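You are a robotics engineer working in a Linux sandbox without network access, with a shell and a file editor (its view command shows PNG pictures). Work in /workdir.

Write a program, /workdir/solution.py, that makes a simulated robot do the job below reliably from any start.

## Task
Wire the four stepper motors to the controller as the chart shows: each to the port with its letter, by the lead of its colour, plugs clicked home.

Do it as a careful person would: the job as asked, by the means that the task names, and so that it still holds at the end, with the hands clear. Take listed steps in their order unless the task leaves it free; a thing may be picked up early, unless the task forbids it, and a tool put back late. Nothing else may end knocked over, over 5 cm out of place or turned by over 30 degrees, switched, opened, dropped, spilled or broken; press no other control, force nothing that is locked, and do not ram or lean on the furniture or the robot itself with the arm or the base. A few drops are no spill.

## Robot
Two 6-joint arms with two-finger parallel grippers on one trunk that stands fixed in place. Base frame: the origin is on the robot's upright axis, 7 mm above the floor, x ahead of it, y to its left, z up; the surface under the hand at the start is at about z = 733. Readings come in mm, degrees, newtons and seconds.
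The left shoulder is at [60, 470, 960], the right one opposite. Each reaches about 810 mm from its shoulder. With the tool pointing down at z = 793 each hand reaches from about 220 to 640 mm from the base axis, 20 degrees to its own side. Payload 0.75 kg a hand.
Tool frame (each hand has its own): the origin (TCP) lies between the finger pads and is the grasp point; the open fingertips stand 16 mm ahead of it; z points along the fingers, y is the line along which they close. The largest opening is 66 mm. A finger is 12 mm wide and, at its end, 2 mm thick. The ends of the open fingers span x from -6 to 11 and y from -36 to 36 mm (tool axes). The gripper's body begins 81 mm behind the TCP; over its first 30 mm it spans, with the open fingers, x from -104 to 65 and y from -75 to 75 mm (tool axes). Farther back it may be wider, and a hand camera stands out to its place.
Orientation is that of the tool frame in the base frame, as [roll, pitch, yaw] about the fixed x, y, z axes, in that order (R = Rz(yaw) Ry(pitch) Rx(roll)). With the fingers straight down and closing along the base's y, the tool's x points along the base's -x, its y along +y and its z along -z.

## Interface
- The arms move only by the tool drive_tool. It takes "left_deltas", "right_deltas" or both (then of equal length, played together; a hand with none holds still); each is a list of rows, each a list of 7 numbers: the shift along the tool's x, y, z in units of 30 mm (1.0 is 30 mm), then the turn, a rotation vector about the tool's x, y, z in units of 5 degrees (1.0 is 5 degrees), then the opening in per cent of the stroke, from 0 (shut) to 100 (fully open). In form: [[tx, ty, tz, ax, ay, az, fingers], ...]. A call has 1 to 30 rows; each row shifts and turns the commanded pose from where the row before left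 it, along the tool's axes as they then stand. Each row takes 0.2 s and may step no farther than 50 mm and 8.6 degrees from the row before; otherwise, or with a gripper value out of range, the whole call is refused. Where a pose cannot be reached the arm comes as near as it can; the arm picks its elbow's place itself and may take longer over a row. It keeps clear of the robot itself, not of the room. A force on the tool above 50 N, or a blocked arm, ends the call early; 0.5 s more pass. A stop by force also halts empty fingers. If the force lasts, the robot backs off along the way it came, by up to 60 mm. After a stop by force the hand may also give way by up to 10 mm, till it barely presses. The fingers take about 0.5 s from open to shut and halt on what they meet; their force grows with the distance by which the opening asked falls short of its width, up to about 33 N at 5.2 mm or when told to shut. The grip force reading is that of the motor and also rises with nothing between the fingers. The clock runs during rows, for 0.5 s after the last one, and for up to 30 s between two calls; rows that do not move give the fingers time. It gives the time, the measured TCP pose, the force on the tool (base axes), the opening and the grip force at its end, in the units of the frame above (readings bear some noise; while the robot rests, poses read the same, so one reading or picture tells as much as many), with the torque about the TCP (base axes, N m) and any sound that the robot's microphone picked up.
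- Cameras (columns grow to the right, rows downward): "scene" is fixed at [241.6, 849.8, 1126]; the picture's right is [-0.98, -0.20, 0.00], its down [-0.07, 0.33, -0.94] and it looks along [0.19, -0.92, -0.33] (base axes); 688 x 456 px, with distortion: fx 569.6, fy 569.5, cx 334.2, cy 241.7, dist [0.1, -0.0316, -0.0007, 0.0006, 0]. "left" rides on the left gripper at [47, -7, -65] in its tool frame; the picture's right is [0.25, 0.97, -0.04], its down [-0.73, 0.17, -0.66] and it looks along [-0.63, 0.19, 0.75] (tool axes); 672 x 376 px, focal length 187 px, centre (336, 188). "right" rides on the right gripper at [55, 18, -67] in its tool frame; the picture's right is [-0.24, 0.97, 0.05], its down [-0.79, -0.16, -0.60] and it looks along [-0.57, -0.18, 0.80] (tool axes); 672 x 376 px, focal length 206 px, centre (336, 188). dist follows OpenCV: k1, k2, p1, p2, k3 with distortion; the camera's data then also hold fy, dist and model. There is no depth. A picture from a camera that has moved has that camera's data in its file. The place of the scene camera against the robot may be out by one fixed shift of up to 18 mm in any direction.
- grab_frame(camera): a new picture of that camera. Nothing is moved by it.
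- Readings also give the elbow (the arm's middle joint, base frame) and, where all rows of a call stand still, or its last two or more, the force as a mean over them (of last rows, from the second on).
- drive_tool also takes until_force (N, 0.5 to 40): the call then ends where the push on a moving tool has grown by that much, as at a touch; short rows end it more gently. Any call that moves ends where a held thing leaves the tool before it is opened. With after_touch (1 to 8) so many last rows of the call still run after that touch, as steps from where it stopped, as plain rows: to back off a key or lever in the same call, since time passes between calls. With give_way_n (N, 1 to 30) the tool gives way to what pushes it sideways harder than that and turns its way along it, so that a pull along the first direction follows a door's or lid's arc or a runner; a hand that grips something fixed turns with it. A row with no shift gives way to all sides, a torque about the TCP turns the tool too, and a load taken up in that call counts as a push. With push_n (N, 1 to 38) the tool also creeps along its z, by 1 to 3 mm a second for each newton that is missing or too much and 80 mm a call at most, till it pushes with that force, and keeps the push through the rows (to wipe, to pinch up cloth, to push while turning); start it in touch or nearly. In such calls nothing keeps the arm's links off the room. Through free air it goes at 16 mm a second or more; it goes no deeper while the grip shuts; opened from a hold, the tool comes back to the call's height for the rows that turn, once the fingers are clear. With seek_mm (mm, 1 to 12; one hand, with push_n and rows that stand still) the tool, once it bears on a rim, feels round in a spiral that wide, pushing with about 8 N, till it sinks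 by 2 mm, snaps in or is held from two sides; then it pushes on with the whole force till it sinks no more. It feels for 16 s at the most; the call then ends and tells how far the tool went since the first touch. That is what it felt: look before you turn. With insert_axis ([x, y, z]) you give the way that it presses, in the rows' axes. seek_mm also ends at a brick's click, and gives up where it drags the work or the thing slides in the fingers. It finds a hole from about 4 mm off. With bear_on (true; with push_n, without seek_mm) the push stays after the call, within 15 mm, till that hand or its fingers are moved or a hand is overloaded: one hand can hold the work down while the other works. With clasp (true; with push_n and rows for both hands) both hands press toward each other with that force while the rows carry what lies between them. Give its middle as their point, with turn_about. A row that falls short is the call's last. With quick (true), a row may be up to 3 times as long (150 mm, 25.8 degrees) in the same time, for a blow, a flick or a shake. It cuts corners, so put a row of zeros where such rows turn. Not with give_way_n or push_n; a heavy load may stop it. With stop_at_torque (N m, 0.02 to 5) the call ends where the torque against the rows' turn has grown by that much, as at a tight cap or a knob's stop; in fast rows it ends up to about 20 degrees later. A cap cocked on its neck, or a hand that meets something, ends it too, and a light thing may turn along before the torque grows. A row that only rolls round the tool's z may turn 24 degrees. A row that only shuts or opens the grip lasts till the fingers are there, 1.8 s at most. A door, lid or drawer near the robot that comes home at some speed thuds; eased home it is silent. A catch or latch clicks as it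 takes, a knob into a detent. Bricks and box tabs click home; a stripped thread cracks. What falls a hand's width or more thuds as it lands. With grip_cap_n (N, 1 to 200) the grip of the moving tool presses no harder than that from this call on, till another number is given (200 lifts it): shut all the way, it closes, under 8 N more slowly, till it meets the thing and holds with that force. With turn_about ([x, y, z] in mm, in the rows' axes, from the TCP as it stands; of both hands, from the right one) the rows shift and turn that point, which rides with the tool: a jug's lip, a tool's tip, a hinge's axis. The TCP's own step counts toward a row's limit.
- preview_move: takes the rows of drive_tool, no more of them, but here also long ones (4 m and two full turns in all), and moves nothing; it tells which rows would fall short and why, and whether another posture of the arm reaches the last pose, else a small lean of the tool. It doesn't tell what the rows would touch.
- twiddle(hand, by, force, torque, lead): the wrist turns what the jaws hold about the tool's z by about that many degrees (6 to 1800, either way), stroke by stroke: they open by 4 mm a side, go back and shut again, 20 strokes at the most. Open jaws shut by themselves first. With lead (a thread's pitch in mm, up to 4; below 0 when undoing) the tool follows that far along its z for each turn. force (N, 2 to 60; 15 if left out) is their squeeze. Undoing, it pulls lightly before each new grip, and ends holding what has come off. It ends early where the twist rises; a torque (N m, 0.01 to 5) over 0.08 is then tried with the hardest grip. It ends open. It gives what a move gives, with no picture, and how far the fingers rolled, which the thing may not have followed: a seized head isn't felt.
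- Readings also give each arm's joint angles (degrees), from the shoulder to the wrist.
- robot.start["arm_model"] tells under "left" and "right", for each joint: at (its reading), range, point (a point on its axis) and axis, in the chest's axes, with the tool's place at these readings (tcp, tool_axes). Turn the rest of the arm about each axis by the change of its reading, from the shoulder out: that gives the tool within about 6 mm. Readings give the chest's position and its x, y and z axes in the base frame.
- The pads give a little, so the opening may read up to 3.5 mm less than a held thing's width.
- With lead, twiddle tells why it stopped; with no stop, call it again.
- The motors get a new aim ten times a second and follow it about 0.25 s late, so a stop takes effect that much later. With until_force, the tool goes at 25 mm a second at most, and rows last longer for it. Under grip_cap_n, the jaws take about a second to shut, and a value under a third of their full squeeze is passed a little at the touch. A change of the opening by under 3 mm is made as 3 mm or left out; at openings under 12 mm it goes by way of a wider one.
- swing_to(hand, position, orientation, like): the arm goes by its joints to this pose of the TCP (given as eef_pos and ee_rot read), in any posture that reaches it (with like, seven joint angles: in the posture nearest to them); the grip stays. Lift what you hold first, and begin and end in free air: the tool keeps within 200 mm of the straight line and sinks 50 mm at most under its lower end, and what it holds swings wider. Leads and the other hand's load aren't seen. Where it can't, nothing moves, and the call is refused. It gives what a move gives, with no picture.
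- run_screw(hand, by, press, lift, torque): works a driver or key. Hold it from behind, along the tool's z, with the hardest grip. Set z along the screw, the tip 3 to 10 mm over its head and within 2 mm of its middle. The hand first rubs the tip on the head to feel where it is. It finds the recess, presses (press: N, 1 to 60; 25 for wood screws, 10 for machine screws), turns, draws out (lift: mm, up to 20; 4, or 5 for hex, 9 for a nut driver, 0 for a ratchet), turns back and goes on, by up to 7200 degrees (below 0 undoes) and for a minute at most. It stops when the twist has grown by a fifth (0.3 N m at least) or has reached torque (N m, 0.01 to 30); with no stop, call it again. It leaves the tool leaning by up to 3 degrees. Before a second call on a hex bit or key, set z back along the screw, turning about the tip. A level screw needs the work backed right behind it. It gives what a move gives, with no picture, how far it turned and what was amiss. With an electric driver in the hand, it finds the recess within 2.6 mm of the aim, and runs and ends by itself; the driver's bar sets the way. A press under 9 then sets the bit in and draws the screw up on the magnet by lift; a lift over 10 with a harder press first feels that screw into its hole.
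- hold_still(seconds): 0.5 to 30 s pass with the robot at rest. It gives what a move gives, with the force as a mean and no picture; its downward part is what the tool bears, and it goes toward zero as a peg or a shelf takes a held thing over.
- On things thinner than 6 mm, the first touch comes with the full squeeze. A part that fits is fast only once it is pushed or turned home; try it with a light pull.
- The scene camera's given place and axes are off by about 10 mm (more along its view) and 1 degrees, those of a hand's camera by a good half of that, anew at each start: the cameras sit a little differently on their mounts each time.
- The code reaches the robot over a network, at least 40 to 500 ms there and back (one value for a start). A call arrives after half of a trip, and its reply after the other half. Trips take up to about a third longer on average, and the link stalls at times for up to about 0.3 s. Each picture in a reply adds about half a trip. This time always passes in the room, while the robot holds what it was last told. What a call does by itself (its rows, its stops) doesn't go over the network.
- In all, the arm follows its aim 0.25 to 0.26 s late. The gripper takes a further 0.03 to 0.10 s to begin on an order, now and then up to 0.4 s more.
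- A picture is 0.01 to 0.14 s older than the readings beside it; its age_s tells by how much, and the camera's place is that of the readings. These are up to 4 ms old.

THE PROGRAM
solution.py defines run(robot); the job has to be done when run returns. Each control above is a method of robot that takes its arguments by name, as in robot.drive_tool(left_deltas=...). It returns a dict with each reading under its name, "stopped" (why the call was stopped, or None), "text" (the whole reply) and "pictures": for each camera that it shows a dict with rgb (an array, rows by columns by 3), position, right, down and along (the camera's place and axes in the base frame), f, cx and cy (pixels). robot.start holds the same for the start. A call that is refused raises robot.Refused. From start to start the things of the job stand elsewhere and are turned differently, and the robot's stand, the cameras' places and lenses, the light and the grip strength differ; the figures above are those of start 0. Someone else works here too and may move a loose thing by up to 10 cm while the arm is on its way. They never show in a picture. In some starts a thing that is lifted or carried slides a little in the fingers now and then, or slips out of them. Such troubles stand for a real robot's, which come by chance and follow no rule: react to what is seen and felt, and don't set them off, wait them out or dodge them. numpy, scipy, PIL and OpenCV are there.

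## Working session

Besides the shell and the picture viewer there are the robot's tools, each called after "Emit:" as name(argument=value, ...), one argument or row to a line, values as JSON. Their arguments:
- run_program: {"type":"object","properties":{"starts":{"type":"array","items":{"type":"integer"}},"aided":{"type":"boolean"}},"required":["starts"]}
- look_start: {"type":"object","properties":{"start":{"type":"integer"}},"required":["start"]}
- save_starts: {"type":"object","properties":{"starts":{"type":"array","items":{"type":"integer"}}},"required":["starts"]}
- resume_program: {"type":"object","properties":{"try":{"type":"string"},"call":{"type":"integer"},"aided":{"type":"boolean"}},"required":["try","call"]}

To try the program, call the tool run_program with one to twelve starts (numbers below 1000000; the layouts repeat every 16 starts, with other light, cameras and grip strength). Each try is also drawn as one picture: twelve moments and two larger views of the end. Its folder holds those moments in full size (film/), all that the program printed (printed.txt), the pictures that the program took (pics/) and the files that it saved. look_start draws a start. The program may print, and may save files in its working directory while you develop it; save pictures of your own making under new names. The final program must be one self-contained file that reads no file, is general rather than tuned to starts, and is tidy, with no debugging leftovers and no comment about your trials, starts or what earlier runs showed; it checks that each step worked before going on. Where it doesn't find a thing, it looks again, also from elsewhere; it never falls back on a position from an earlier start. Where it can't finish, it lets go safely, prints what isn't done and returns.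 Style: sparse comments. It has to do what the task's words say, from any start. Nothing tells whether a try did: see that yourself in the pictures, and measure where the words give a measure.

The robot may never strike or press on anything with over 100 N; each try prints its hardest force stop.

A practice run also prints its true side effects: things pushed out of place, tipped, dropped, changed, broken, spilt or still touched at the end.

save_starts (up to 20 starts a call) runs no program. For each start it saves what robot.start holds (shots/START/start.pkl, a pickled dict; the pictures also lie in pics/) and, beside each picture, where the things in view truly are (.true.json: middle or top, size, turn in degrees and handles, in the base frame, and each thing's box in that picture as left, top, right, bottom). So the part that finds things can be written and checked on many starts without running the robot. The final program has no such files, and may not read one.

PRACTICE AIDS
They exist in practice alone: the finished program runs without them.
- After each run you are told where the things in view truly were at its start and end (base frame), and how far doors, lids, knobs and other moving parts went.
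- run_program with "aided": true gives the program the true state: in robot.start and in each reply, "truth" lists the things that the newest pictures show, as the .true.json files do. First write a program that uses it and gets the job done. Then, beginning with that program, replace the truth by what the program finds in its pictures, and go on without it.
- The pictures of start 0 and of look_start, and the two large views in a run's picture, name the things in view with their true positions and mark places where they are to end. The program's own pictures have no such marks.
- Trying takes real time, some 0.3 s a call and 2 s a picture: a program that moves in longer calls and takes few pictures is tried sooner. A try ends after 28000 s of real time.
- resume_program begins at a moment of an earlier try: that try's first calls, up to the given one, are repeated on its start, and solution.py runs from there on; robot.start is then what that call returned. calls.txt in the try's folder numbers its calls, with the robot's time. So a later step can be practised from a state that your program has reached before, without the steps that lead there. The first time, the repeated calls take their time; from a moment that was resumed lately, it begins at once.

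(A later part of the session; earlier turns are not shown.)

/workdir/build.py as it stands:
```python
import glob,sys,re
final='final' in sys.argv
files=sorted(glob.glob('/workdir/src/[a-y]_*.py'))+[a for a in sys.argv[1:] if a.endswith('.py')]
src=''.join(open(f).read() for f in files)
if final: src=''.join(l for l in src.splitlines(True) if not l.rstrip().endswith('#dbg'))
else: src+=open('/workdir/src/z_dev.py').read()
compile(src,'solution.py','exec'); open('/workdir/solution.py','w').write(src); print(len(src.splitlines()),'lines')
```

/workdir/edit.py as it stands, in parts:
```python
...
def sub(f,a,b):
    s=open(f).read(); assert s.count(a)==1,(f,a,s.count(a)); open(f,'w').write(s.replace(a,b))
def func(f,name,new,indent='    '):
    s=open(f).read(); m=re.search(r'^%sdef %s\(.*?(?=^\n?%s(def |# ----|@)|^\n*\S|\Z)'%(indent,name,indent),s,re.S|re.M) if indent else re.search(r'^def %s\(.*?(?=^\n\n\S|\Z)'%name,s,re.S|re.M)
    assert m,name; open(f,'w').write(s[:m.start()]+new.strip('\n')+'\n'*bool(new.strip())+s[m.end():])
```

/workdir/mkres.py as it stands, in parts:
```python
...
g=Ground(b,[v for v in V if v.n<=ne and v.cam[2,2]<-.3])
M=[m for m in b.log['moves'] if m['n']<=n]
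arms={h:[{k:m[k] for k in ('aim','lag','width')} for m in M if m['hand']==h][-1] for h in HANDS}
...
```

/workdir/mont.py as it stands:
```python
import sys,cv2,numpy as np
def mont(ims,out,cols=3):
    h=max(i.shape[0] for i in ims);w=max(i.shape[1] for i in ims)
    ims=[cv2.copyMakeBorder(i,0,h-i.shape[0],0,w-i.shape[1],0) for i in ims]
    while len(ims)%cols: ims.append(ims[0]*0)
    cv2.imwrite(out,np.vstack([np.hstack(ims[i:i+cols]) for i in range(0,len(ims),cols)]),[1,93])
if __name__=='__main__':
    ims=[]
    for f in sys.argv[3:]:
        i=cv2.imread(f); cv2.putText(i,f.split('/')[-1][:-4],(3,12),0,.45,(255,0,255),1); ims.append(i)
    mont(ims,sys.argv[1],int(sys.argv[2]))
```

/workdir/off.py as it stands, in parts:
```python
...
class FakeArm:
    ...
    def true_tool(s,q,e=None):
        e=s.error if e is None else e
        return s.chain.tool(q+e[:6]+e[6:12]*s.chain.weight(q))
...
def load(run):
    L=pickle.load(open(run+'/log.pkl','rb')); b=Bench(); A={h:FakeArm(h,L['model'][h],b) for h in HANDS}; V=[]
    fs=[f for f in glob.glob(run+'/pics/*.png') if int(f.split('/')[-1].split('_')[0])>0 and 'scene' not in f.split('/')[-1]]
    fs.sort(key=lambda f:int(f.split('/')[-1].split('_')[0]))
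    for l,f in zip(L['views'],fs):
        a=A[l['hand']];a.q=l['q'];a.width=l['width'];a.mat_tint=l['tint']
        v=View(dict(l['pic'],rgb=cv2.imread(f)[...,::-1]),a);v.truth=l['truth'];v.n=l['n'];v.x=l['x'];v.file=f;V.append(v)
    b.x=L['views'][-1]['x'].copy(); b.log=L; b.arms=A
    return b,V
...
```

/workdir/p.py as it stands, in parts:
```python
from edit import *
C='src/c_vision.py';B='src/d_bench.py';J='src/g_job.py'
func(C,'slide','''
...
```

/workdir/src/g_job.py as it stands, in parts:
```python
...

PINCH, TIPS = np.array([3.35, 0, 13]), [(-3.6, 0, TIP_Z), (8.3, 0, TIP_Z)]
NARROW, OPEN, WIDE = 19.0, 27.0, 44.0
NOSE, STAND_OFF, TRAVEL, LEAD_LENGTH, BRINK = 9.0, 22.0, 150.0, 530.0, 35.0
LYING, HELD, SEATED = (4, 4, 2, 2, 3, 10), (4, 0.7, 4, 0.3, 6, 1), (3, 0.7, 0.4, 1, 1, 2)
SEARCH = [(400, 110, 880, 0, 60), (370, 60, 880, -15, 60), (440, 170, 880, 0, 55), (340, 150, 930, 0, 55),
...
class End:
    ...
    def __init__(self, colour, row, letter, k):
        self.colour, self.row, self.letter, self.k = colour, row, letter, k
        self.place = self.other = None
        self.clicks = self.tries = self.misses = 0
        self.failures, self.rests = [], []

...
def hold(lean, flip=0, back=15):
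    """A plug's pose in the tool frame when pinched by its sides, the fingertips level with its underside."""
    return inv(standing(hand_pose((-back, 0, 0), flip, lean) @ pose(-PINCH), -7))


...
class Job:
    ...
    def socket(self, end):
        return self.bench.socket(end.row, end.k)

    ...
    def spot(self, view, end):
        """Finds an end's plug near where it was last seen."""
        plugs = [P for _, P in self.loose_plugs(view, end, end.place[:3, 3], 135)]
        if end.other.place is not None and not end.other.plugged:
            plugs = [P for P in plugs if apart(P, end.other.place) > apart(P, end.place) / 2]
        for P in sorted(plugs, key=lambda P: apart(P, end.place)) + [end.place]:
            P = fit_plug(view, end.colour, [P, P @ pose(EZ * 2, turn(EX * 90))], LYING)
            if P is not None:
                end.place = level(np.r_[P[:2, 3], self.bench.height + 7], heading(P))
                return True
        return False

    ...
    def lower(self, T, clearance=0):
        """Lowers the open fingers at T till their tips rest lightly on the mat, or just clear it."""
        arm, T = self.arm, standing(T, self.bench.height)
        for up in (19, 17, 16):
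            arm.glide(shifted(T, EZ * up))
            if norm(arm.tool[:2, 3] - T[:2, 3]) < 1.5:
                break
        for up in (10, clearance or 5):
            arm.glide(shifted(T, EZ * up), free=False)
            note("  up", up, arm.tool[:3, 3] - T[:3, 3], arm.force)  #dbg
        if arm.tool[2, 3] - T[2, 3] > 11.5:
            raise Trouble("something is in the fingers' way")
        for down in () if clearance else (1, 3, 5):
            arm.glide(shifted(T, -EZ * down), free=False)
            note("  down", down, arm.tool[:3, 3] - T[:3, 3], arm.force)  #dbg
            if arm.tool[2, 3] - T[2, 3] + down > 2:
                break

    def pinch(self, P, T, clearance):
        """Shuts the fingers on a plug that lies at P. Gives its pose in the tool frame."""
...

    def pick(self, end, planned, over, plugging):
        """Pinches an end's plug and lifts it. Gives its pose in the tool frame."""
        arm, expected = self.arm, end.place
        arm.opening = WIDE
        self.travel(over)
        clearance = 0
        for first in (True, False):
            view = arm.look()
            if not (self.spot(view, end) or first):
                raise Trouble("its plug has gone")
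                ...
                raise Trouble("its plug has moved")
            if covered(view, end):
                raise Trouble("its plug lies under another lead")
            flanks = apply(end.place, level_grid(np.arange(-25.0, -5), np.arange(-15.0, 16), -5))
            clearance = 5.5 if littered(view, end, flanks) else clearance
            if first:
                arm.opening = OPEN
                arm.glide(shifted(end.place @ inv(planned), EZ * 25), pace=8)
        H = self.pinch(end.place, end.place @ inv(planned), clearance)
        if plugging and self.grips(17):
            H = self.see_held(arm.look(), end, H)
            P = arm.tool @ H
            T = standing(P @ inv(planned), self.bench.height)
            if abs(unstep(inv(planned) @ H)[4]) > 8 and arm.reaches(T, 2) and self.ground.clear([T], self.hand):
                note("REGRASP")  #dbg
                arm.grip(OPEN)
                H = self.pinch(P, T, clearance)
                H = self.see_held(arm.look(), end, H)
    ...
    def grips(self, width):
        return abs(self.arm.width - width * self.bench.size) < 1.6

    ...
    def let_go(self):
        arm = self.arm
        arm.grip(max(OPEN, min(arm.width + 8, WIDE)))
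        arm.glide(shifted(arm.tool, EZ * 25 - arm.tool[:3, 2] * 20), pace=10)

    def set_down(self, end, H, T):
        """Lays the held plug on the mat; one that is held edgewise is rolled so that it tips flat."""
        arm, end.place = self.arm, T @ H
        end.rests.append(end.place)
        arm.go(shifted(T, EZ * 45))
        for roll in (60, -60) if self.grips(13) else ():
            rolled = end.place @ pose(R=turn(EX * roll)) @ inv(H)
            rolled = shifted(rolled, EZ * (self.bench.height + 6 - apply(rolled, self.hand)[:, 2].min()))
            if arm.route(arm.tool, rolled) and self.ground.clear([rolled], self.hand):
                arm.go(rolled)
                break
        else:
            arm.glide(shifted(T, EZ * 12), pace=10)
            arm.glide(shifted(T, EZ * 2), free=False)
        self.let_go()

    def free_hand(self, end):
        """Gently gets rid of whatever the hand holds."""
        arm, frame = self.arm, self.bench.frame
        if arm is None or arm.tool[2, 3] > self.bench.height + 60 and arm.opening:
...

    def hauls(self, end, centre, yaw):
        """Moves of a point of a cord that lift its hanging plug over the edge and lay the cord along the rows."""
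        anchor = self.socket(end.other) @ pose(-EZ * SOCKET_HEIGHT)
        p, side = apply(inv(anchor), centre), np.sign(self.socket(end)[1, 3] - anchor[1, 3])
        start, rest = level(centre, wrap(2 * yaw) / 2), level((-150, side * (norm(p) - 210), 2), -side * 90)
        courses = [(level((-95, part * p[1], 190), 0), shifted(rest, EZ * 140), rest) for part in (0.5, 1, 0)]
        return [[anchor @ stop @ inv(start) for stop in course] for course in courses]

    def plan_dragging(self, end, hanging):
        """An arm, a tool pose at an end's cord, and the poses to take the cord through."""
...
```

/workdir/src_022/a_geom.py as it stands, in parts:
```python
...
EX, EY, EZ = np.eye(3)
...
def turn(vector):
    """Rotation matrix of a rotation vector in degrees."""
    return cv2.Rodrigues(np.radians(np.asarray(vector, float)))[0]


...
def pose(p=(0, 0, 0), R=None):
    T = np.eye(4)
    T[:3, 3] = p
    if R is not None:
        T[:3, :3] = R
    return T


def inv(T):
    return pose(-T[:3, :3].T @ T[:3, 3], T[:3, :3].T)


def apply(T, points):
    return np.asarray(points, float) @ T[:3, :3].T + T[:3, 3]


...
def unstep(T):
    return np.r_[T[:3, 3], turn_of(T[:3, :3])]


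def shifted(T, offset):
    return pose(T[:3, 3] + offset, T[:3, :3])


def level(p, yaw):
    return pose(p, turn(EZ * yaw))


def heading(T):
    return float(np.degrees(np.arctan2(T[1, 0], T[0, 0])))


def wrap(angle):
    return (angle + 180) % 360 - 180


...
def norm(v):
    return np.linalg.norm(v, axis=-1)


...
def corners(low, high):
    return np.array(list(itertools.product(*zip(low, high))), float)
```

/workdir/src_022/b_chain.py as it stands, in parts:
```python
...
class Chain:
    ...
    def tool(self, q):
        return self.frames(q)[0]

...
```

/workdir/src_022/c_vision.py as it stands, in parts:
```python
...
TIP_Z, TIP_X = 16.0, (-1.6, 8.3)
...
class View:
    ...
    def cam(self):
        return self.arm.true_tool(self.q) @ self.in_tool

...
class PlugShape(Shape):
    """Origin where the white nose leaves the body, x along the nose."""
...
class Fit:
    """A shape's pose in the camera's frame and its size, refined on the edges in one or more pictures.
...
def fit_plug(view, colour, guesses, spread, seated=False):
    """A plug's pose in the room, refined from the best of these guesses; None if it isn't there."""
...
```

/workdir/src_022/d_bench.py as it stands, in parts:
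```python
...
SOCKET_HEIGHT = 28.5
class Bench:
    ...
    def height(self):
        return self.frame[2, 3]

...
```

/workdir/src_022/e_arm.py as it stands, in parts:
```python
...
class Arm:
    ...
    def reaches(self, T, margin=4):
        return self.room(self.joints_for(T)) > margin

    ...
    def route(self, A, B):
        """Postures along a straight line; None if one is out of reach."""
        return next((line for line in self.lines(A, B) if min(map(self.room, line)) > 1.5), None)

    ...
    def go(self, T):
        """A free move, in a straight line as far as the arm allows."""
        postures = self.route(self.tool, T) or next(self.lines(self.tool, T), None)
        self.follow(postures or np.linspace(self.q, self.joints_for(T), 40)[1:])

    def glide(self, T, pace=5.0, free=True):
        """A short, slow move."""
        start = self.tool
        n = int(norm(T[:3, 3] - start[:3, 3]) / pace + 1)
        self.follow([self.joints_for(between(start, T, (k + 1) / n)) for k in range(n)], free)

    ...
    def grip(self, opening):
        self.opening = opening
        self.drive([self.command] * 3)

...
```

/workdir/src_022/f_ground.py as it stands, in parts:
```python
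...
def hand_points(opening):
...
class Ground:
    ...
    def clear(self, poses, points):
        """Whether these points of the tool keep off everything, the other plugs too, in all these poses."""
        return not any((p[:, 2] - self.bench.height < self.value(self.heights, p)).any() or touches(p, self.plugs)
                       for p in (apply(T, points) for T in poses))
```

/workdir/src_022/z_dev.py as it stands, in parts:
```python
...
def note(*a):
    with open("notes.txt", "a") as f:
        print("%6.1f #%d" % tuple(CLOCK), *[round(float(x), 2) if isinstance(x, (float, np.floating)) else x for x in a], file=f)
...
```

View /workdir/v/m.jpg

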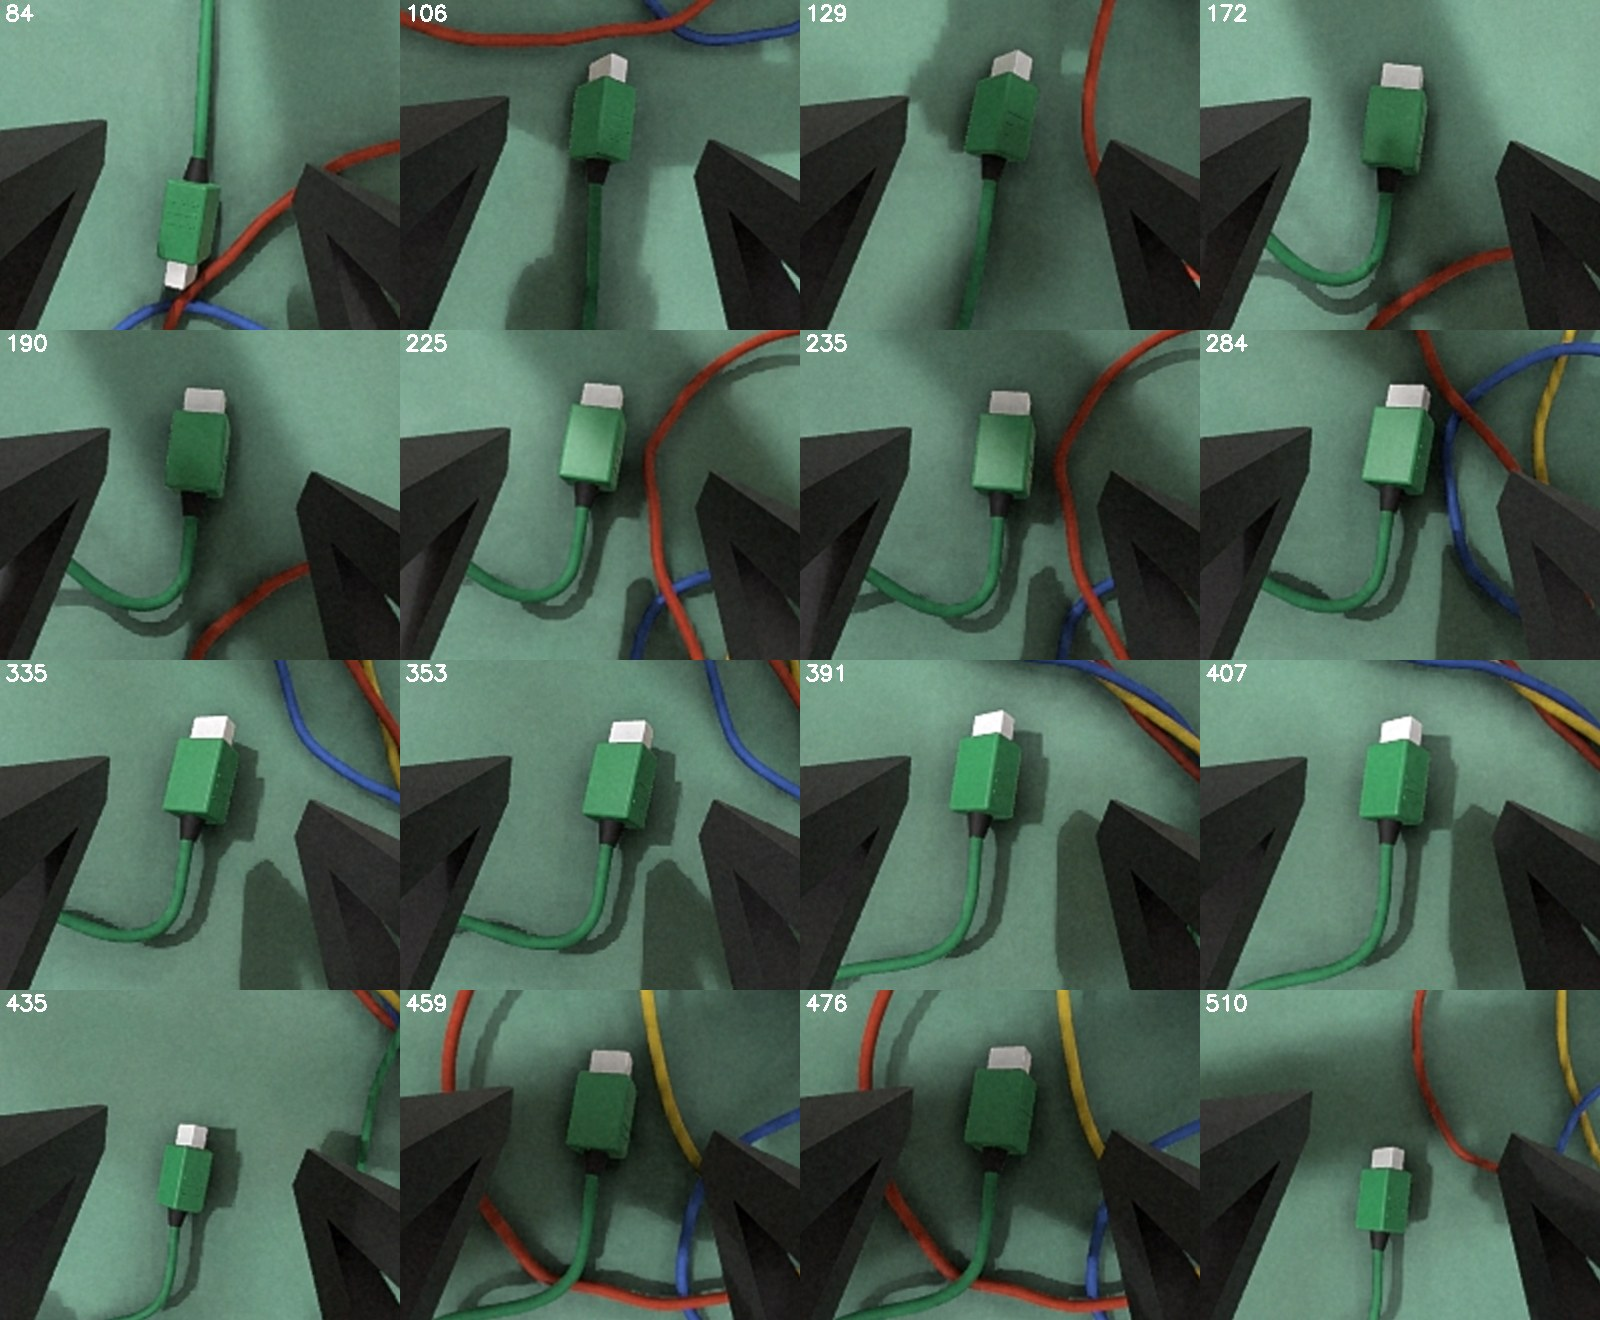

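```bash
cd /workdir && grep -H " width" runs/01[5-9]*/notes.txt runs/02[0-2]*/notes.txt | grep -v cord | awk '{for(i=1;i<=NF;i++) if($i=="width") w=$(i+1); if (w<15.4||w>18.0) print}' | cut -c6-90; grep -H " width" runs/01[5-9]*/notes.txt runs/02[0-2]*/notes.txt | grep -v cord | wc -l; grep -l thud runs/0[12]*/notes.txt; python3 - <<'E'
from off import *
hand=hand_points(OPEN)
for lean in (0,10,20,28,34,40):
    out=[]
    for roll in (0,15,30,40,50,60,70):
        T=pose(R=turn(EX*roll))@inv(hold(lean)); p=apply(T,hand); c=8.3*np.sin(np.radians(roll))+6.4*np.cos(np.radians(roll))
        out.append('%d: tip %.0f body %.0f'%(roll,c+p[hand[:,2]>0,2].min(),c+p[hand[:,2]<-30,2].min()))
    print(lean,' | '.join(out))
run='runs/023_start40'
b,V=load(run)
for v,l in zip(V,b.log['views']):
    T=v.arm.true_tool(v.q)
    if v.n<530 and l.get('plugs') and T[2,3]<800:
        t=[t for t in v.truth if t['name']=='green motor plug'][0]
        G=l['plugs'][0][1]; res=[]
        for r in (0,30,60,90,-60,-30):
            g=G@pose(EZ*(3 if r else 0),turn(EX*r))
            f=Fit([(v,PlugShape('green',False))],inv(v.cam)@g,b.size,[4,4,2,12,3,10,1e-4],(6,4,3,2,1.5)); P=v.cam@f.T
            res.append('%4d:%.2f'%(np.degrees(np.arctan2(P[2,1],P[2,2])),f.share))
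        print(v.n,t['foot_top_z'],round(t['yaw']+90-heading(G)),*res)
E
sed -n '/^class Fit/,/^def /p' src/c_vision.py | tail -32; sed -n '/^class Shape/,/^class /p' src/c_vision.py; sed -n '/^def plug_stencils/,/^def fit_plug/p' src/c_vision.py
```

```text
016_start0/notes.txt: 660.3 #377 width 18.19 x -0.16
018_start6/notes.txt: 610.2 #370 width 12.51 clearance 5.5
021_start21/notes.txt: 169.4 #76 width 0.0 clearance 0
021_start21/notes.txt: 209.1 #93 width 0.0 clearance 0
021_start27/notes.txt: 459.9 #279 width 20.04 clearance 0
022_start37/notes.txt: 279.6 #131 width 18.84 clearance 0
022_start41/notes.txt: 667.5 #320 width 0.0 clearance 5.5
022_start43/notes.txt: 266.6 #95 width 19.27 clearance 0
341
runs/023_start40/notes.txt
0 0: tip -1 body 47 | 15: tip -2 body 38 | 30: tip -4 body 27 | 40: tip -5 body 18 | 50: tip -6 body 9 | 60: tip -6 body -3 | 70: tip -8 body -17
10 0: tip -0 body 44 | 15: tip -2 body 35 | 30: tip -4 body 24 | 40: tip -5 body 16 | 50: tip -5 body 7 | 60: tip -6 body -6 | 70: tip -8 body -20
20 0: tip 0 body 39 | 15: tip -2 body 31 | 30: tip -3 body 20 | 40: tip -4 body 12 | 50: tip -5 body 3 | 60: tip -6 body -9 | 70: tip -8 body -23
28 0: tip 0 body 35 | 15: tip -1 body 26 | 30: tip -3 body 16 | 40: tip -4 body 8 | 50: tip -5 body -2 | 60: tip -6 body -12 | 70: tip -8 body -26
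34 0: tip 1 body 31 | 15: tip -1 body 22 | 30: tip -3 body 12 | 40: tip -4 body 5 | 50: tip -5 body -5 | 60: tip -7 body -15 | 70: tip -9 body -28
40 0: tip 1 body 20 | 15: tip -1 body 16 | 30: tip -3 body 9 | 40: tip -4 body 0 | 50: tip -5 body -9 | 60: tip -7 body -18 | 70: tip -9 body -31
82 [730.0, 752.0] 1   12:0.13   34:0.18   58:0.07   91:0.05  -54:0.07  -23:0.17
84 [730.0, 752.0] 9   -1:0.25   32:0.30   65:0.19   87:0.15  -66:0.14  -41:0.15
104 [730.0, 752.0] 3   -4:0.14   29:0.07   56:0.12  100:0.17  -61:0.07  -37:0.11
106 [730.0, 752.0] 3   -1:0.39   28:0.25   70:0.33  102:0.71  -79:0.24  -24:0.28
127 [730.0, 752.0] 1    1:0.15   51:0.17   60:0.21   70:0.03  -53:0.21  -27:0.11
129 [730.0, 752.0] 1    1:0.46   28:0.26   67:0.36   83:0.17  -76:0.38   -6:0.37
170 [730.0, 748.0] -5   -2:0.11   34:0.10   60:0.16   85:0.15  -59:0.13  -35:0.13
172 [730.0, 748.0] -5  -10:0.38   51:0.44   50:0.42   83:0.29  -61:0.37  -10:0.76
188 [730.0, 748.0] -2    6:0.22   25:0.16   56:0.14   93:0.29  -55:0.34  -37:0.22
190 [730.0, 748.0] -2  -12:0.46   59:0.73   66:0.60   98:0.63  -73:0.58  -11:0.83
223 [730.0, 749.0] -2    4:0.16   32:0.17   54:0.09   92:0.06  -56:0.14  -33:0.13
225 [730.0, 749.0] -2   16:0.41   20:0.32   36:0.34  104:0.35  -66:0.37  -32:0.45
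233 [730.0, 749.0] 2   -8:0.20   27:0.14   57:0.09   80:0.17  -59:0.30  -30:0.16
235 [730.0, 749.0] 2   -2:0.35  -10:0.80   70:0.54   91:0.63  -85:0.65  -23:0.26
282 [730.0, 750.0] -2    1:0.11   43:0.18   54:0.18   98:0.17  -62:0.11  -31:0.13
284 [730.0, 750.0] -2   18:0.24   20:0.15   43:0.33   85:0.34  -42:0.31  -37:0.32
333 [730.0, 752.0] -9    5:0.33   27:0.29   79:0.15   87:0.23  -50:0.27  -28:0.32
335 [730.0, 752.0] -9   12:0.22   29:0.25   45:0.27   90:0.37  -44:0.25  -21:0.30
351 [730.0, 752.0] -9    0:0.13   31:0.09   59:0.10   84:0.15  -56:0.11  -32:0.16
353 [730.0, 752.0] -9    1:0.41   -9:0.42   59:0.65   98:0.51  -71:0.43  -23:0.59
389 [730.0, 752.0] 0   -2:0.19   32:0.16   57:0.12   79:0.08  -58:0.19  -26:0.16
391 [730.0, 752.0] -8   -3:0.24   73:0.24   75:0.22   89:0.26  -90:0.24  -32:0.20
405 [730.0, 752.0] -1   16:0.16   37:0.11   68:0.05   90:0.05  -57:0.15  -26:0.14
407 [730.0, 752.0] -1   -9:0.13   48:0.20   60:0.21   99:0.35  -58:0.26  -46:0.22
435 [730.0, 752.0] -3    6:0.22   25:0.19   55:0.24   85:0.16  -50:0.19  -35:0.13
457 [730.0, 750.0] 3   13:0.20   27:0.21   47:0.30   75:0.25  -54:0.23  -28:0.20
459 [730.0, 750.0] 3    7:0.41    7:0.43   46:0.28  113:0.29  -58:0.38  -20:0.39
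474 [730.0, 751.0] -3    4:0.18   29:0.24   69:0.16   96:0.19  -71:0.29  -13:0.23
476 [730.0, 751.0] -3  -15:0.36    7:0.40   54:0.25  110:0.37  -56:0.31  -20:0.40
510 [730.0, 752.0] 0   16:0.30   52:0.23   66:0.20   91:0.21  -53:0.21  -31:0.26
528 [730.0, 744.0] 32   -3:0.11   30:0.13   60:0.09   85:0.13  -62:0.09  -29:0.11
    """

    def __init__(self, pairs, T, size, spread, reaches=(4, 3, 2, 1.5)):
        x, prior = np.zeros(8), 1 / np.r_[spread, 0.2] ** 2
        self.T, self.size, self.count, self.share = T, size, 0, 0.0
        for reach in reaches:
            found = []
            for view, shape in pairs:
                anchor, offset, uv, normal, names = shape.probes(view, T @ step(x), size + x[6])
                if len(uv) > 8:
                    found.append((view, anchor, offset, normal, *find_edges(view, uv, normal, names, reach)))
            if not found:
                return
            strength = np.concatenate([f[-1] for f in found])

            def misfit(x):
                return x[7] + np.concatenate([((v.pixels(apply(T @ step(x), a + (size + x[6]) * o)) - uv) * n).sum(1)
                                              for v, a, o, n, uv, _ in found])

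            for _ in range(3):
                r, J = jacobian(misfit, x)
                weight = 4 * strength / (1 + (r / (0.3 * reach)) ** 2)
                information = J.T @ (J * weight[:, None])
                x = x - np.linalg.solve(information + np.diag(prior), J.T @ (weight * r) + prior * x)
        self.T, self.size = T @ step(x), size + x[6]
        self.count = int(((np.abs(misfit(x)) < 0.8) & (strength > 0)).sum())
        self.share = self.count / len(r)
        self.covariance = np.linalg.inv(information + np.diag([1e-4] * 6 + [1, prior[7]]))[:7, :7]
        self.found, self.bias = found, x[7]  #dbg


def best_lying(image, outlines, normal):
class Shape:
    """A rigid thing, made of like units at fixed anchors; a unit's size may vary."""
    anchors = np.zeros((1, 3))
    solids = ()
    behind_fingers = True
    spacing = 4

    def edges(self, eye):
        """Pairs of a map's name and the unit's edges that show in it."""
        raise NotImplementedError

    def boxes(self, size):
        return [anchor + size * np.array(box) for anchor in self.anchors for box in self.solids]

    def probes(self, view, T, size):
        """Visible points along the edges: anchor, offset from it, pixel, normal and map name."""
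        eye = inv(T)[:3, 3]
        rows = [(anchor, edge, name) for anchor in self.anchors
                for name, edges in self.edges((eye - anchor) / size) for edge in edges]
        anchor, edge, name = (np.array(column) for column in zip(*rows))
        ends = view.pixels(apply(T, anchor[:, None] + size * edge[:, :2]))
        length = np.maximum(norm(ends[:, 0] - ends[:, 1]), 3)
        count = np.clip((length - 3) / self.spacing, 1, 14).astype(int)
        t = np.concatenate([0.5 + ((np.arange(n) + 0.5) / n - 0.5) * (1 - 3 / px) for n, px in zip(count, length)])
        anchor, edge, name = (np.repeat(column, count, 0) for column in (anchor, edge, name))
        along = edge[:, 1] - edge[:, 0]
        offset = edge[:, 0] + t[:, None] * along
        points = anchor + size * offset
        uv = view.pixels(apply(T, points))
        normal = (view.pixels(apply(T, points + 0.01 * along)) - uv)[:, ::-1] * [1, -1]
        bright = view.pixels(apply(T, points + 0.01 * edge[:, 2])) - uv
        normal *= (np.sign((bright * normal).sum(1)) / (norm(normal) + 1e-12))[:, None]
        seen = (apply(T, points)[:, 2] > 15) & (uv > 5).all(1) & (uv < 2 * view.centre - 5).all(1)
        seen &= ~hidden(eye, points, self.boxes(size))
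        if self.behind_fingers:
            seen &= sample(view["clear"], uv[None])[0] > 0.9
        return anchor[seen], offset[seen], uv[seen], normal[seen], name[seen]


class Fingers(Shape):
def plug_stencils(eye, yaw, size, mm, n):
    """Weights for the colour map and the white map of a lying plug, as cast from eye on its mid plane."""
    T = level((0, 0, 0), yaw) @ pose(EX * 13 * size)
    masks = []
    for box in PlugShape.solids:
        points = apply(T, corners(*box) * size)
        masks.append(np.zeros((n, n), np.uint8))
        fill_hull(masks[-1], (eye + (points - eye) * eye[2] / (eye[2] - points[:, 2:]))[:, :2] / mm + n // 2, 1)
    body, nose, collar = (m > 0 for m in masks)
    if apply(inv(T), eye)[0] > 0:
        body &= ~nose
    nose, collar = nose & ~body, collar & ~body
    ring = (cv2.dilate(masks[0], np.ones((7, 7), np.uint8)) > 0) & ~body

    def mean(mask):
        return np.float32(mask) / max(mask.sum(), 4)

    return np.float32(mean(body) - 0.8 * mean(ring)), np.float32(mean(nose) - mean(collar))


def find_plugs(view, colour, low, high):
    """Plugs of a colour that lie between two corners of the bench: (score, pose), best first."""
    bench, mm, n, slack = view.arm.bench, 1.5, 57, 8
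    z, pad = bench.height + 7 * bench.size, n // 2 + slack
    xs, ys = (np.arange(a - pad * mm, b + pad * mm, mm) for a, b in zip(low[:2], high[:2]))
    grid = level_grid(xs, ys, z)
    tinted, white = view.at(colour, grid), view.at("white", grid)
    thickness = cv2.GaussianBlur(cv2.distanceTransform(np.uint8(tinted > 0.5), cv2.DIST_L2, 5), (0, 0), 1.5) * mm
    peaks = np.argwhere((thickness == cv2.dilate(thickness, np.ones((21, 21)))) & (thickness > 4.5))
    peaks = [p for p in peaks if (p >= pad).all() and (p < np.array(tinted.shape) - pad).all()]
    plugs = []
    for r, c in sorted(peaks, key=lambda p: -thickness[tuple(p)])[:6]:
        window = np.s_[r - pad:r + pad + 1, c - pad:c + pad + 1]
        grey = view.at("grey", grid[window])
        shade = np.percentile(grey[tinted[window] > 0.5], 75) * (0.72 if colour == "yellow" else 1)
        bright = np.float32(ramp(white[window], 1.1 * shade, 1.8 * shade) - 0.5 * ramp(grey, 0.8 * shade, 0.5 * shade))
        eye, options = view.cam[:3, 3] - grid[r, c], []
        for yaw in range(-180, 180, 8):
            body, nose = plug_stencils(eye, yaw, bench.size, mm, n)
            score = (cv2.matchTemplate(tinted[window], body, cv2.TM_CCORR)
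                     + 0.4 * cv2.matchTemplate(bright, nose, cv2.TM_CCORR))
            _, top, _, (dc, dr) = cv2.minMaxLoc(score)
            options.append((top, yaw, r + dr - slack, c + dc - slack))
        top, yaw, r, c = max(options)
        if top > 0.6:
            plugs.append((top, level(grid[r, c], yaw) @ pose(EX * 13 * bench.size)))
    return sorted(plugs, key=lambda plug: -plug[0])


def fit_plug(view, colour, guesses, spread, seated=False):
```

```bash
cd /workdir && sed -i "s/    for l,f in zip(L\['views'\],fs):/    for l,f in zip(L['views'],fs[max(len(fs)-len(L['views']),0):]):/" off.py && cat > t41.py <<'E'
from off import *
for run in sys.argv[1:]:
  b,V=load(run)
  for v,l in zip(V,b.log['views']):
    T=v.arm.true_tool(v.q)
    if l.get('plugs') and T[2,3]<830 and l['plugs'][0][2]==LYING:
        col,G=l['plugs'][0][:2]; res=[]
        t=min((t for t in v.truth if t['name']==col+' motor plug'),key=lambda t:norm(t['centre']-G[:3,3]))
        for r in (0,25,50,90,-50,-25):
            g=G@pose(EZ*(8.3*abs(np.sin(np.radians(r)))+6.4*np.cos(np.radians(r))-6.4),turn(EX*r))
            f=Fit([(v,PlugShape(col,False))],inv(v.cam)@g,b.size,[4,4,2,8,3,10,1e-4],(6,4,3,2,1.5)); P=v.cam@f.T
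            res.append((np.degrees(np.arctan2(P[2,1],P[2,2])),f.share))
        print(v.n,col[0],t['foot_top_z'][1]-t['foot_top_z'][0],*['%4d:%.2f'%x for x in res],' best %d'%max(res,key=lambda x:x[1]+.15*(x is res[0]))[0])
E
python3 t41.py runs/023_start40 runs/022_start37 runs/022_start43
```

```text
82 g 22.0    5:0.67   15:0.79   68:0.70   99:0.90  -79:0.90    0:0.69  best 99
84 g 22.0    1:0.49   12:0.60   92:0.87   92:0.89  -77:0.85   -7:0.66  best 92
104 g 22.0   10:0.78   38:0.74   46:0.86  114:0.93  -61:0.93  -53:0.84  best 114
106 g 22.0   10:0.77   38:0.78   43:0.78  114:0.91  -60:0.91  -57:0.87  best 10
127 g 22.0   16:0.69   33:0.78   44:0.80  116:0.93  -57:0.93  -54:0.93  best 116
129 g 22.0   13:0.72   39:0.75   46:0.82  119:0.91  -57:0.96  -55:0.96  best -55
170 g 18.0    3:0.78    4:0.80   50:0.77  115:0.79  -55:0.74  -17:0.96  best -17
172 g 18.0    0:0.84    0:0.86   52:0.78  109:0.80  -66:0.76  -17:0.98  best 0
188 g 18.0    1:0.73    1:0.82   52:0.71  108:0.83  -21:0.91  -18:0.93  best -18
190 g 18.0    0:0.73    0:0.75   52:0.81  111:0.82  -64:0.82  -18:0.96  best -18
223 g 19.0    8:0.72   11:0.75   46:0.71  122:0.75  -32:0.88  -23:0.93  best -23
225 g 19.0    2:0.67    4:0.72   49:0.72  113:0.79  -26:0.93  -23:0.95  best -23
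233 g 19.0    3:0.73    7:0.71   49:0.76  114:0.76  -23:0.93  -20:0.93  best -23
235 g 19.0    2:0.71    4:0.71   47:0.67  112:0.79  -26:0.87  -20:0.89  best -20
282 g 20.0   -9:0.82   20:0.74   39:0.62  111:0.71  -37:0.91  -31:0.89  best -9
284 g 20.0  -28:0.69   21:0.62   38:0.69  110:0.73  -38:0.87  -32:0.88  best -32
333 g 22.0    7:0.36   24:0.68   41:0.76  113:0.46  -42:0.93  -37:0.91  best -42
335 g 22.0    6:0.41   20:0.63   36:0.71  102:0.43  -42:0.89  -38:0.88  best -42
351 g 22.0   15:0.71   22:0.76   36:0.72  113:0.45  -41:0.93  -37:0.93  best -37
353 g 22.0    0:0.46   25:0.71   37:0.71  100:0.39  -41:0.88  -37:0.89  best -37
389 g 22.0   19:0.79   30:0.80   45:0.82  121:0.93  -48:0.98  -44:0.98  best -48
391 g 22.0   16:0.72   22:0.75   43:0.80  107:0.43  -47:0.95  -43:0.91  best -47
405 g 22.0   17:0.80   27:0.78   43:0.84  123:0.96  -47:0.93  -43:0.95  best 123
407 g 22.0   12:0.67   18:0.66   41:0.81  127:0.95  -48:0.93  -46:0.95  best -46
433 g 22.0   17:0.82   28:0.81   43:0.83  111:0.74  -54:0.89  -31:0.82  best 17
435 g 22.0    5:0.78   47:0.80   49:0.85  116:0.95  -61:0.92  -24:0.78  best 116
457 g 20.0   11:0.61   21:0.75   43:0.75  114:0.60  -38:0.89  -30:0.93  best -30
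459 g 20.0    7:0.77   10:0.80   39:0.72  121:0.70  -28:0.98  -31:0.77  best -28
474 g 21.0    8:0.57   27:0.77   39:0.69   93:0.51  -40:0.76  -33:0.74  best 27
476 g 21.0   13:0.77   29:0.79   37:0.70  110:0.43  -36:0.79  -32:0.84  best 13
508 g 22.0   14:0.78   28:0.67   44:0.83  116:0.83  -49:0.82  -31:0.88  best 14
510 g 22.0   13:0.70   36:0.80   45:0.82  122:0.95  -52:0.93  -48:0.95  best 122
66 r 14.0    3:1.00    4:1.00   54:0.79  110:0.83  -66:0.81  -15:0.90  best 3
68 r 14.0    4:1.00    5:0.96   47:0.74  114:0.79  -62:0.77  -18:0.80  best 4
122 r 24.0   20:1.00   23:0.96   29:0.87  116:0.66  -41:0.72  -33:0.75  best 20
124 r 24.0   20:0.92   22:0.88   26:0.86   97:0.73  -45:0.76  -38:0.77  best 20
140 b 14.0    2:0.96    3:1.00   49:0.80  115:0.83  -60:0.83  -11:0.83  best 2
142 b 14.0    3:0.96    4:0.96   48:0.77  114:0.77  -63:0.82  -18:0.79  best 3
178 y 14.0   -4:0.98   16:0.98   62:0.86   64:0.84  -51:0.78   -5:0.98  best -4
180 y 14.0   -6:0.98   22:0.88   60:0.84   63:0.89  -44:0.89   -7:0.98  best -6
215 y 14.0    3:1.00    7:0.94   45:0.89  119:0.90  -58:0.90  -14:0.88  best 3
217 y 14.0    5:0.96    6:0.98   46:0.81  115:0.79  -62:0.81  -21:0.80  best 5
253 g 14.0    0:0.98    0:0.96   54:0.75  109:0.78  -68:0.75   -7:0.96  best 0
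255 g 14.0    0:1.00    1:1.00   52:0.79  110:0.73  -67:0.75  -14:0.90  best 0
291 g 14.0    0:0.96    9:0.96   64:0.72   67:0.77  -56:0.81   -1:0.98  best 0
293 g 14.0    2:0.94    6:0.87   69:0.76   70:0.76  -55:0.81    2:0.95  best 2
328 r 17.0    4:1.00    5:0.96   53:0.85  112:0.84  -64:0.83  -15:0.89  best 4
330 r 17.0    0:0.95    1:0.95   54:0.88  110:0.88  -68:0.87  -15:0.88  best 0
348 r 14.0   -4:0.98   16:0.92   63:0.80   65:0.82  -51:0.82   -5:0.98  best -4
350 r 14.0   -6:0.97   19:0.91   60:0.83   62:0.87  -48:0.88   -7:0.98  best -6
382 b 14.0   -4:1.00   16:0.96   63:0.80   65:0.82  -52:0.84   -4:1.00  best -4
384 b 14.0   -3:0.98   19:0.91   63:0.80   65:0.75  -47:0.84   -4:0.98  best -3
88 r 18.0  -22:0.84   44:0.78   53:0.80   59:0.87  -31:0.85  -26:0.87  best -22
105 r 18.0  -23:0.89   46:0.82   55:0.79   60:0.82  -30:0.74  -26:0.84  best -23
130 r 13.0    3:0.98    4:0.96   48:0.87  119:0.90  -58:0.90  -10:0.94  best 3
132 r 13.0    6:0.91    9:0.95   49:0.83  118:0.85  -59:0.87  -19:0.82  best 6
167 b 13.0   -3:0.98   13:0.88   64:0.84   67:0.79  -52:0.73   -4:0.98  best -3
169 b 13.0   -3:0.93   21:0.75   62:0.76   65:0.77  -47:0.75   -4:0.95  best -3
204 b 13.0    4:1.00    4:1.00   57:0.84  115:0.89  -63:0.89  -11:0.93  best 4
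206 b 13.0    3:0.97    3:0.96   55:0.79  113:0.78  -64:0.78  -13:0.87  best 3
225 b 14.0    5:0.98    6:0.98   52:0.89  116:0.89  -61:0.89  -16:0.92  best 5
227 b 14.0    3:0.99    4:0.99   53:0.81  114:0.81  -63:0.81  -16:0.90  best 3
261 g 13.0   -1:0.94    2:0.94   57:0.73  109:0.76  -52:0.62   -5:0.92  best -1
263 g 13.0    2:1.00    2:1.00   54:0.71  112:0.68  -56:0.71  -10:0.92  best 2
298 g 13.0    0:0.98   12:1.00   68:0.82   71:0.82  -54:0.84    0:1.00  best 0
300 g 13.0    3:1.00   15:0.96   69:0.78   68:0.82  -51:0.85    2:1.00  best 3
321 g 15.0    0:1.00   37:0.69   46:0.62   71:0.83  -27:0.78  -22:0.80  best 0
323 g 15.0    3:0.90   36:0.61   44:0.60   70:0.70  -32:0.72  -24:0.69  best 3
341 g 16.0    0:0.94    1:0.94   55:0.70  108:0.73  -58:0.71   -2:0.96  best 0
343 g 16.0    2:0.93    2:0.95   55:0.67  113:0.74  -66:0.70  -11:0.86  best 2
378 y 13.0   -3:1.00   13:0.91   65:0.81   68:0.81  -53:0.84   -4:1.00  best -3
380 y 13.0   -5:0.98   23:0.79   24:0.79   64:0.81  -45:0.86   -6:0.96  best -5
415 y 13.0    4:0.98    4:1.00   46:0.85  111:0.81  -54:0.88  -10:0.94  best 4
417 y 13.0    7:0.93    9:0.96   48:0.83  119:0.87  -58:0.88  -19:0.81  best 7
487 r 13.0   -2:1.00   -1:1.00   59:0.75   84:0.67  -53:0.57   -2:1.00  best -2
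489 r 13.0   -2:1.00    1:0.98   19:0.62   83:0.63  -54:0.59   -2:1.00  best -2
508 r 17.0   -2:0.94    4:0.98   57:0.83  109:0.70  -66:0.82  -10:0.89  best -2
510 r 17.0    2:0.96    2:0.96   36:0.81  112:0.71  -28:0.75   -4:0.93  best 2
```

```bash
cd /workdir && python3 - <<'E'
from edit import *
f='src/g_job.py'
sub(f,"PINCH, TIPS = np.array([3.35, 0, 13]), [(-3.6, 0, TIP_Z), (8.3, 0, TIP_Z)]\nNARROW, OPEN, WIDE = 19.0, 27.0, 44.0\n",
"NARROW, OPEN, WIDE = 19.0, 27.0, 44.0\nPINCH, TIPS = np.array([3.35, 0, 13]), corners((-3.6, -OPEN / 2, TIP_Z), (8.3, OPEN / 2, TIP_Z))\n")
sub(f,"LYING, HELD, SEATED = (4, 4, 2, 2, 3, 10)","LYING, HELD, SEATED = (4, 4, 2, 3, 3, 10)")
sub(f,"        self.clicks = self.tries = self.misses = 0","        self.roll = self.clicks = self.tries = self.misses = 0")
func(f,'standing','''
def lifted(T, height):
    """A tool pose raised by so much, at right angles to the line along which the fingers close."""
    way = EZ - T[:3, 1] * T[2, 1]
    return shifted(T, way * height / way[2])


def standing(T, height):
    """A tool pose, moved up or down till the fingertips are at this height."""
    return lifted(T, height - apply(T, TIPS)[:, 2].min())


def tilted(P, roll):
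    """A lying plug's pose when it is rolled up on a long edge, or on to its side."""
    R = turn(EX * roll)
    return P @ pose(EZ * (abs(R[2]) @ (0, 8.3, 6.4) - 6.4), R)
''','')
sub(f,'''            P = fit_plug(view, end.colour, [P, P @ pose(EZ * 2, turn(EX * 90))], LYING)
            if P is not None:
                end.place = level(np.r_[P[:2, 3], self.bench.height + 7], heading(P))
''','''            P = fit_plug(view, end.colour, [tilted(P, roll) for roll in (0, 22, -22, 45, -45, 68, -68, 90)], LYING)
            if P is not None:
                end.place = level(np.r_[P[:2, 3], self.bench.height + 7], heading(P))
                end.roll = wrap(2 * unstep(inv(end.place) @ P)[3]) / 2
''')
sub(f,'''        for up in (19, 17, 16):
            arm.glide(shifted(T, EZ * up))
            if norm(arm.tool[:2, 3] - T[:2, 3]) < 1.5:
                break
        for up in (10, clearance or 5):
            arm.glide(shifted(T, EZ * up), free=False)
''','''        for up in (19, 17, 16):
            arm.glide(lifted(T, up))
            if norm((arm.tool - lifted(T, up))[:2, 3]) < 1.5:
                break
        for up in (10, clearance or 5):
            arm.glide(lifted(T, up), free=False)
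''')
sub(f,'''        H = self.pinch(end.place, end.place @ inv(planned), clearance)
''','''        P = self.roll_with(end, planned)
        H = self.pinch(P, P @ inv(planned), clearance * (P is end.place))
''')
sub(f,'''    def pick(self, end, planned, over, plugging):
''','''    def roll_with(self, end, H):
        """Rolls the hand after a plug that its cord holds aslant. Gives the pose in which the pinch will leave it."""
        note("roll", end.roll)  #dbg
        for less in (0, 5, 10, 15) if 12 < abs(end.roll) < 58 else ():
            P = tilted(end.place, end.roll - np.sign(end.roll) * less)
            T = standing(P @ inv(H), self.bench.height)
            if self.arm.reaches(T, 2) and self.ground.clear([T], self.hand):
                self.arm.go(lifted(T, 25))
                return P
        return end.place

    def pick(self, end, planned, over, plugging):
''')
func(f,'set_down','''
    def set_down(self, end, H, T):
        """Lays the held plug on the mat; one that is held edgewise is rolled so that it tips flat."""
        arm, end.place, hand = self.arm, T @ H, hand_points(WIDE)
        end.rests.append(end.place)
        arm.go(shifted(T, EZ * 45))
        way = (-1) ** len(end.rests)
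        for way in (way, -way) if self.grips(13) else ():
            rolled, aside = tilted(end.place, 55 * way) @ inv(H), -30 * way * end.place[:3, 1]
            rolled = shifted(rolled, EZ * (self.bench.height + 4 - apply(rolled, hand)[:, 2].min()))
            if arm.route(arm.tool, rolled) and self.ground.clear([rolled, shifted(rolled, aside)], hand):
                arm.go(rolled)
                arm.grip(WIDE)
                arm.glide(shifted(rolled, aside))
                return arm.go(shifted(T, aside + EZ * 25))
        arm.glide(shifted(T, EZ * 12), pace=10)
        arm.glide(shifted(T, EZ * 2), free=False)
        self.let_go()
''')
func(f,'hauls','''
    def hauls(self, end, centre, yaw):
        """Moves of a point of a cord that lift its hanging plug over the edge and lay it out along the rows."""
        anchor, start = self.socket(end.other) @ pose(-EZ * SOCKET_HEIGHT), level(centre, wrap(2 * yaw) / 2)
        p, side = apply(inv(anchor), centre), np.sign(self.socket(end)[1, 3] - anchor[1, 3])
        laying = [level((x, side * (norm(p) + y), z), -side * 90) for x, y, z in ((-130, -150, 175), (-165, -300, 2))]
        return [[anchor @ stop @ inv(start) for stop in (pose((-95, part * p[1], 190)), *laying)]
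                for part in (0.5, 1, 0)]
''')
E
python3 build.py res.py
```

```text
1871 lines
```

Emit:
resume_program(
  try="022_start40",
  call=421,
  aided=true,
)

```text
start 40: the program ran to its end; ended at 985 s after 128 calls; force stops 0; side effects: none; picture: runs/024_start40/film.png
truly, at the start (base frame, mm): green motor lead middle [306.0, 90.0, 733.0]; green motor plug middle [269.0, 329.0, 737.0], turned 18.0 degrees; green motor plug middle [258.0, -142.0, 737.0], turned 177.0 degrees; yellow motor lead middle [409.0, 91.0, 733.0]; yellow motor plug middle [384.0, 312.0, 737.0], turned 49.0 degrees; yellow motor plug middle [332.0, -124.0, 737.0], turned 130.0 degrees; blue motor lead middle [498.0, 125.0, 733.0]; blue motor plug middle [445.0, 358.0, 737.0], turned 24.0 degrees; blue motor plug middle [485.0, -108.0, 737.0], turned -165.0 degrees; red motor lead middle [380.0, 72.0, 734.0]; red motor plug middle [347.0, 308.0, 737.0], turned -12.0 degrees; red motor plug middle [408.0, -166.0, 737.0], turned 155.0 degrees; dropper bottle middle [333.0, 404.0, 779.0], turned -137.0 degrees; dusting brush middle [347.0, 489.0, 780.0], turned -51.0 degrees; grease pot middle [349.0, 543.0, 760.0], turned -127.0 degrees; bed glue stick middle [301.0, 587.0, 774.0], turned -73.0 degrees
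truly, at the end (base frame, mm): green motor lead middle [432.0, 123.0, 764.0]; green motor plug middle [533.0, 181.0, 760.0], turned -93.0 degrees; green motor plug middle [529.0, 19.0, 760.0], turned -91.0 degrees; yellow motor lead middle [456.0, 32.0, 744.0]; yellow motor plug middle [533.0, 222.0, 759.0], turned -87.0 degrees; yellow motor plug middle [526.0, -175.0, 760.0], turned -94.0 degrees; blue motor lead middle [442.0, 46.0, 742.0]; blue motor plug middle [532.0, 138.0, 759.0], turned -93.0 degrees; blue motor plug middle [527.0, -111.0, 760.0], turned -90.0 degrees; red motor lead middle [442.0, 117.0, 741.0]; red motor plug middle [534.0, 267.0, 759.0], turned -94.0 degrees; red motor plug middle [529.0, -46.0, 760.0], turned -92.0 degrees; dropper bottle middle [333.0, 404.0, 779.0], turned -137.0 degrees; dusting brush middle [347.0, 489.0, 780.0], turned -51.0 degrees; grease pot middle [349.0, 543.0, 760.0], turned -127.0 degrees; bed glue stick middle [301.0, 587.0, 774.0], turned -73.0 degrees
All eight plugs are home.
```

```bash
cd /workdir && grep -E "WORK|TROUBLE|drag|roll|cord|width|INSERT|TEXT| at " runs/024_start40/notes.txt | cut -c1-150; head -3 runs/023_start40/calls.txt; grep -E " (905.1|905.[0-9]|1309.[0-9]|1310.[0-9]) s" runs/023_start40/calls.txt; tail -1 runs/023_start40/calls.txt
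```

```text
 787.3 #16 at green lead to Z of the controller (array([246.  , 127.  , 732.68]), 0)
 797.7 #21 WORK green lead to Z of the controller [246.   127.   732.68] 0.0 DRAG False False
 797.7 #21 drag 22.85 [268.25 121.88 731.68] [377.16  12.64 764.08] left 0 0 True
 802.1 #24 cord hits [0. 1. 2. 3.]
 809.8 #30 cord width 1.4
 855.8 #53 at green lead to Z of the controller (array([372.  , 180.17, 736.37]), -12)
 862.8 #56 WORK green lead to Z of the controller [372.18 182.   736.68] -10.38 PLUG left 34
 869.3 #61 roll -45.14
 889.0 #69 width 16.55 clearance 0
 905.9 #76 sight left controller (225, 1.0, array([ 0.04,  0.67,  0.66, -0.01, -0.38,  0.06]))
 920.3 #86 TEXT ['heard: snap']
 923.7 #88 INSERT True 9.18 [  40.55   39.45   95.06  -52.02   25.41 -104.86]
 928.2 #92 sight left controller (216, 1.0, array([-0.13,  0.42,  0.44,  0.03, -0.39,  0.08]))
 928.2 #92 GAP green lead to Z of the controller -0.13 1
 965.4 #114 sight left controller (221, 1.0, array([-0.14,  0.37,  0.1 ,  0.05, -0.41,  0.08]))
 965.4 #114 GAP blue lead to E of the controller 0.52 1
 970.1 #118 sight left controller (216, 1.0, array([ 0.05,  0.37,  0.41,  0.04, -0.39,  0.08]))
 970.1 #118 GAP green lead to Z of the controller -0.17 1
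 974.7 #122 sight left controller (183, 1.0, array([-0.  ,  0.02,  0.57, -0.01, -0.35,  0.05]))
 974.7 #122 GAP yellow lead to Y of the controller 1.21 1
 979.4 #126 sight left controller (172, 1.0, array([ 0.11, -0.17,  0.71, -0.11, -0.37,  0.01]))
 979.4 #126 GAP red lead to X of the controller 0.79 1
1 3.8 s drive_tool
2 7.7 s drive_tool
3 11.2 s drive_tool
499 905.1 s drive_tool
500 905.5 s grab_frame
750 1309.4 s drive_tool
751 1309.8 s grab_frame
994 1646.0 s drive_tool
```

```bash
cd /workdir && sed -i "s|^M=\[m for m in b.log\['moves'\]|if len(sys.argv)>3: b.log=pickle.load(open(sys.argv[3]+'/log.pkl','rb'))\nM=[m for m in b.log['moves']|" mkres.py && python3 mkres.py runs/022_start40 79 runs/023_start40 && python3 build.py res.py
```

```text
1871 lines
```

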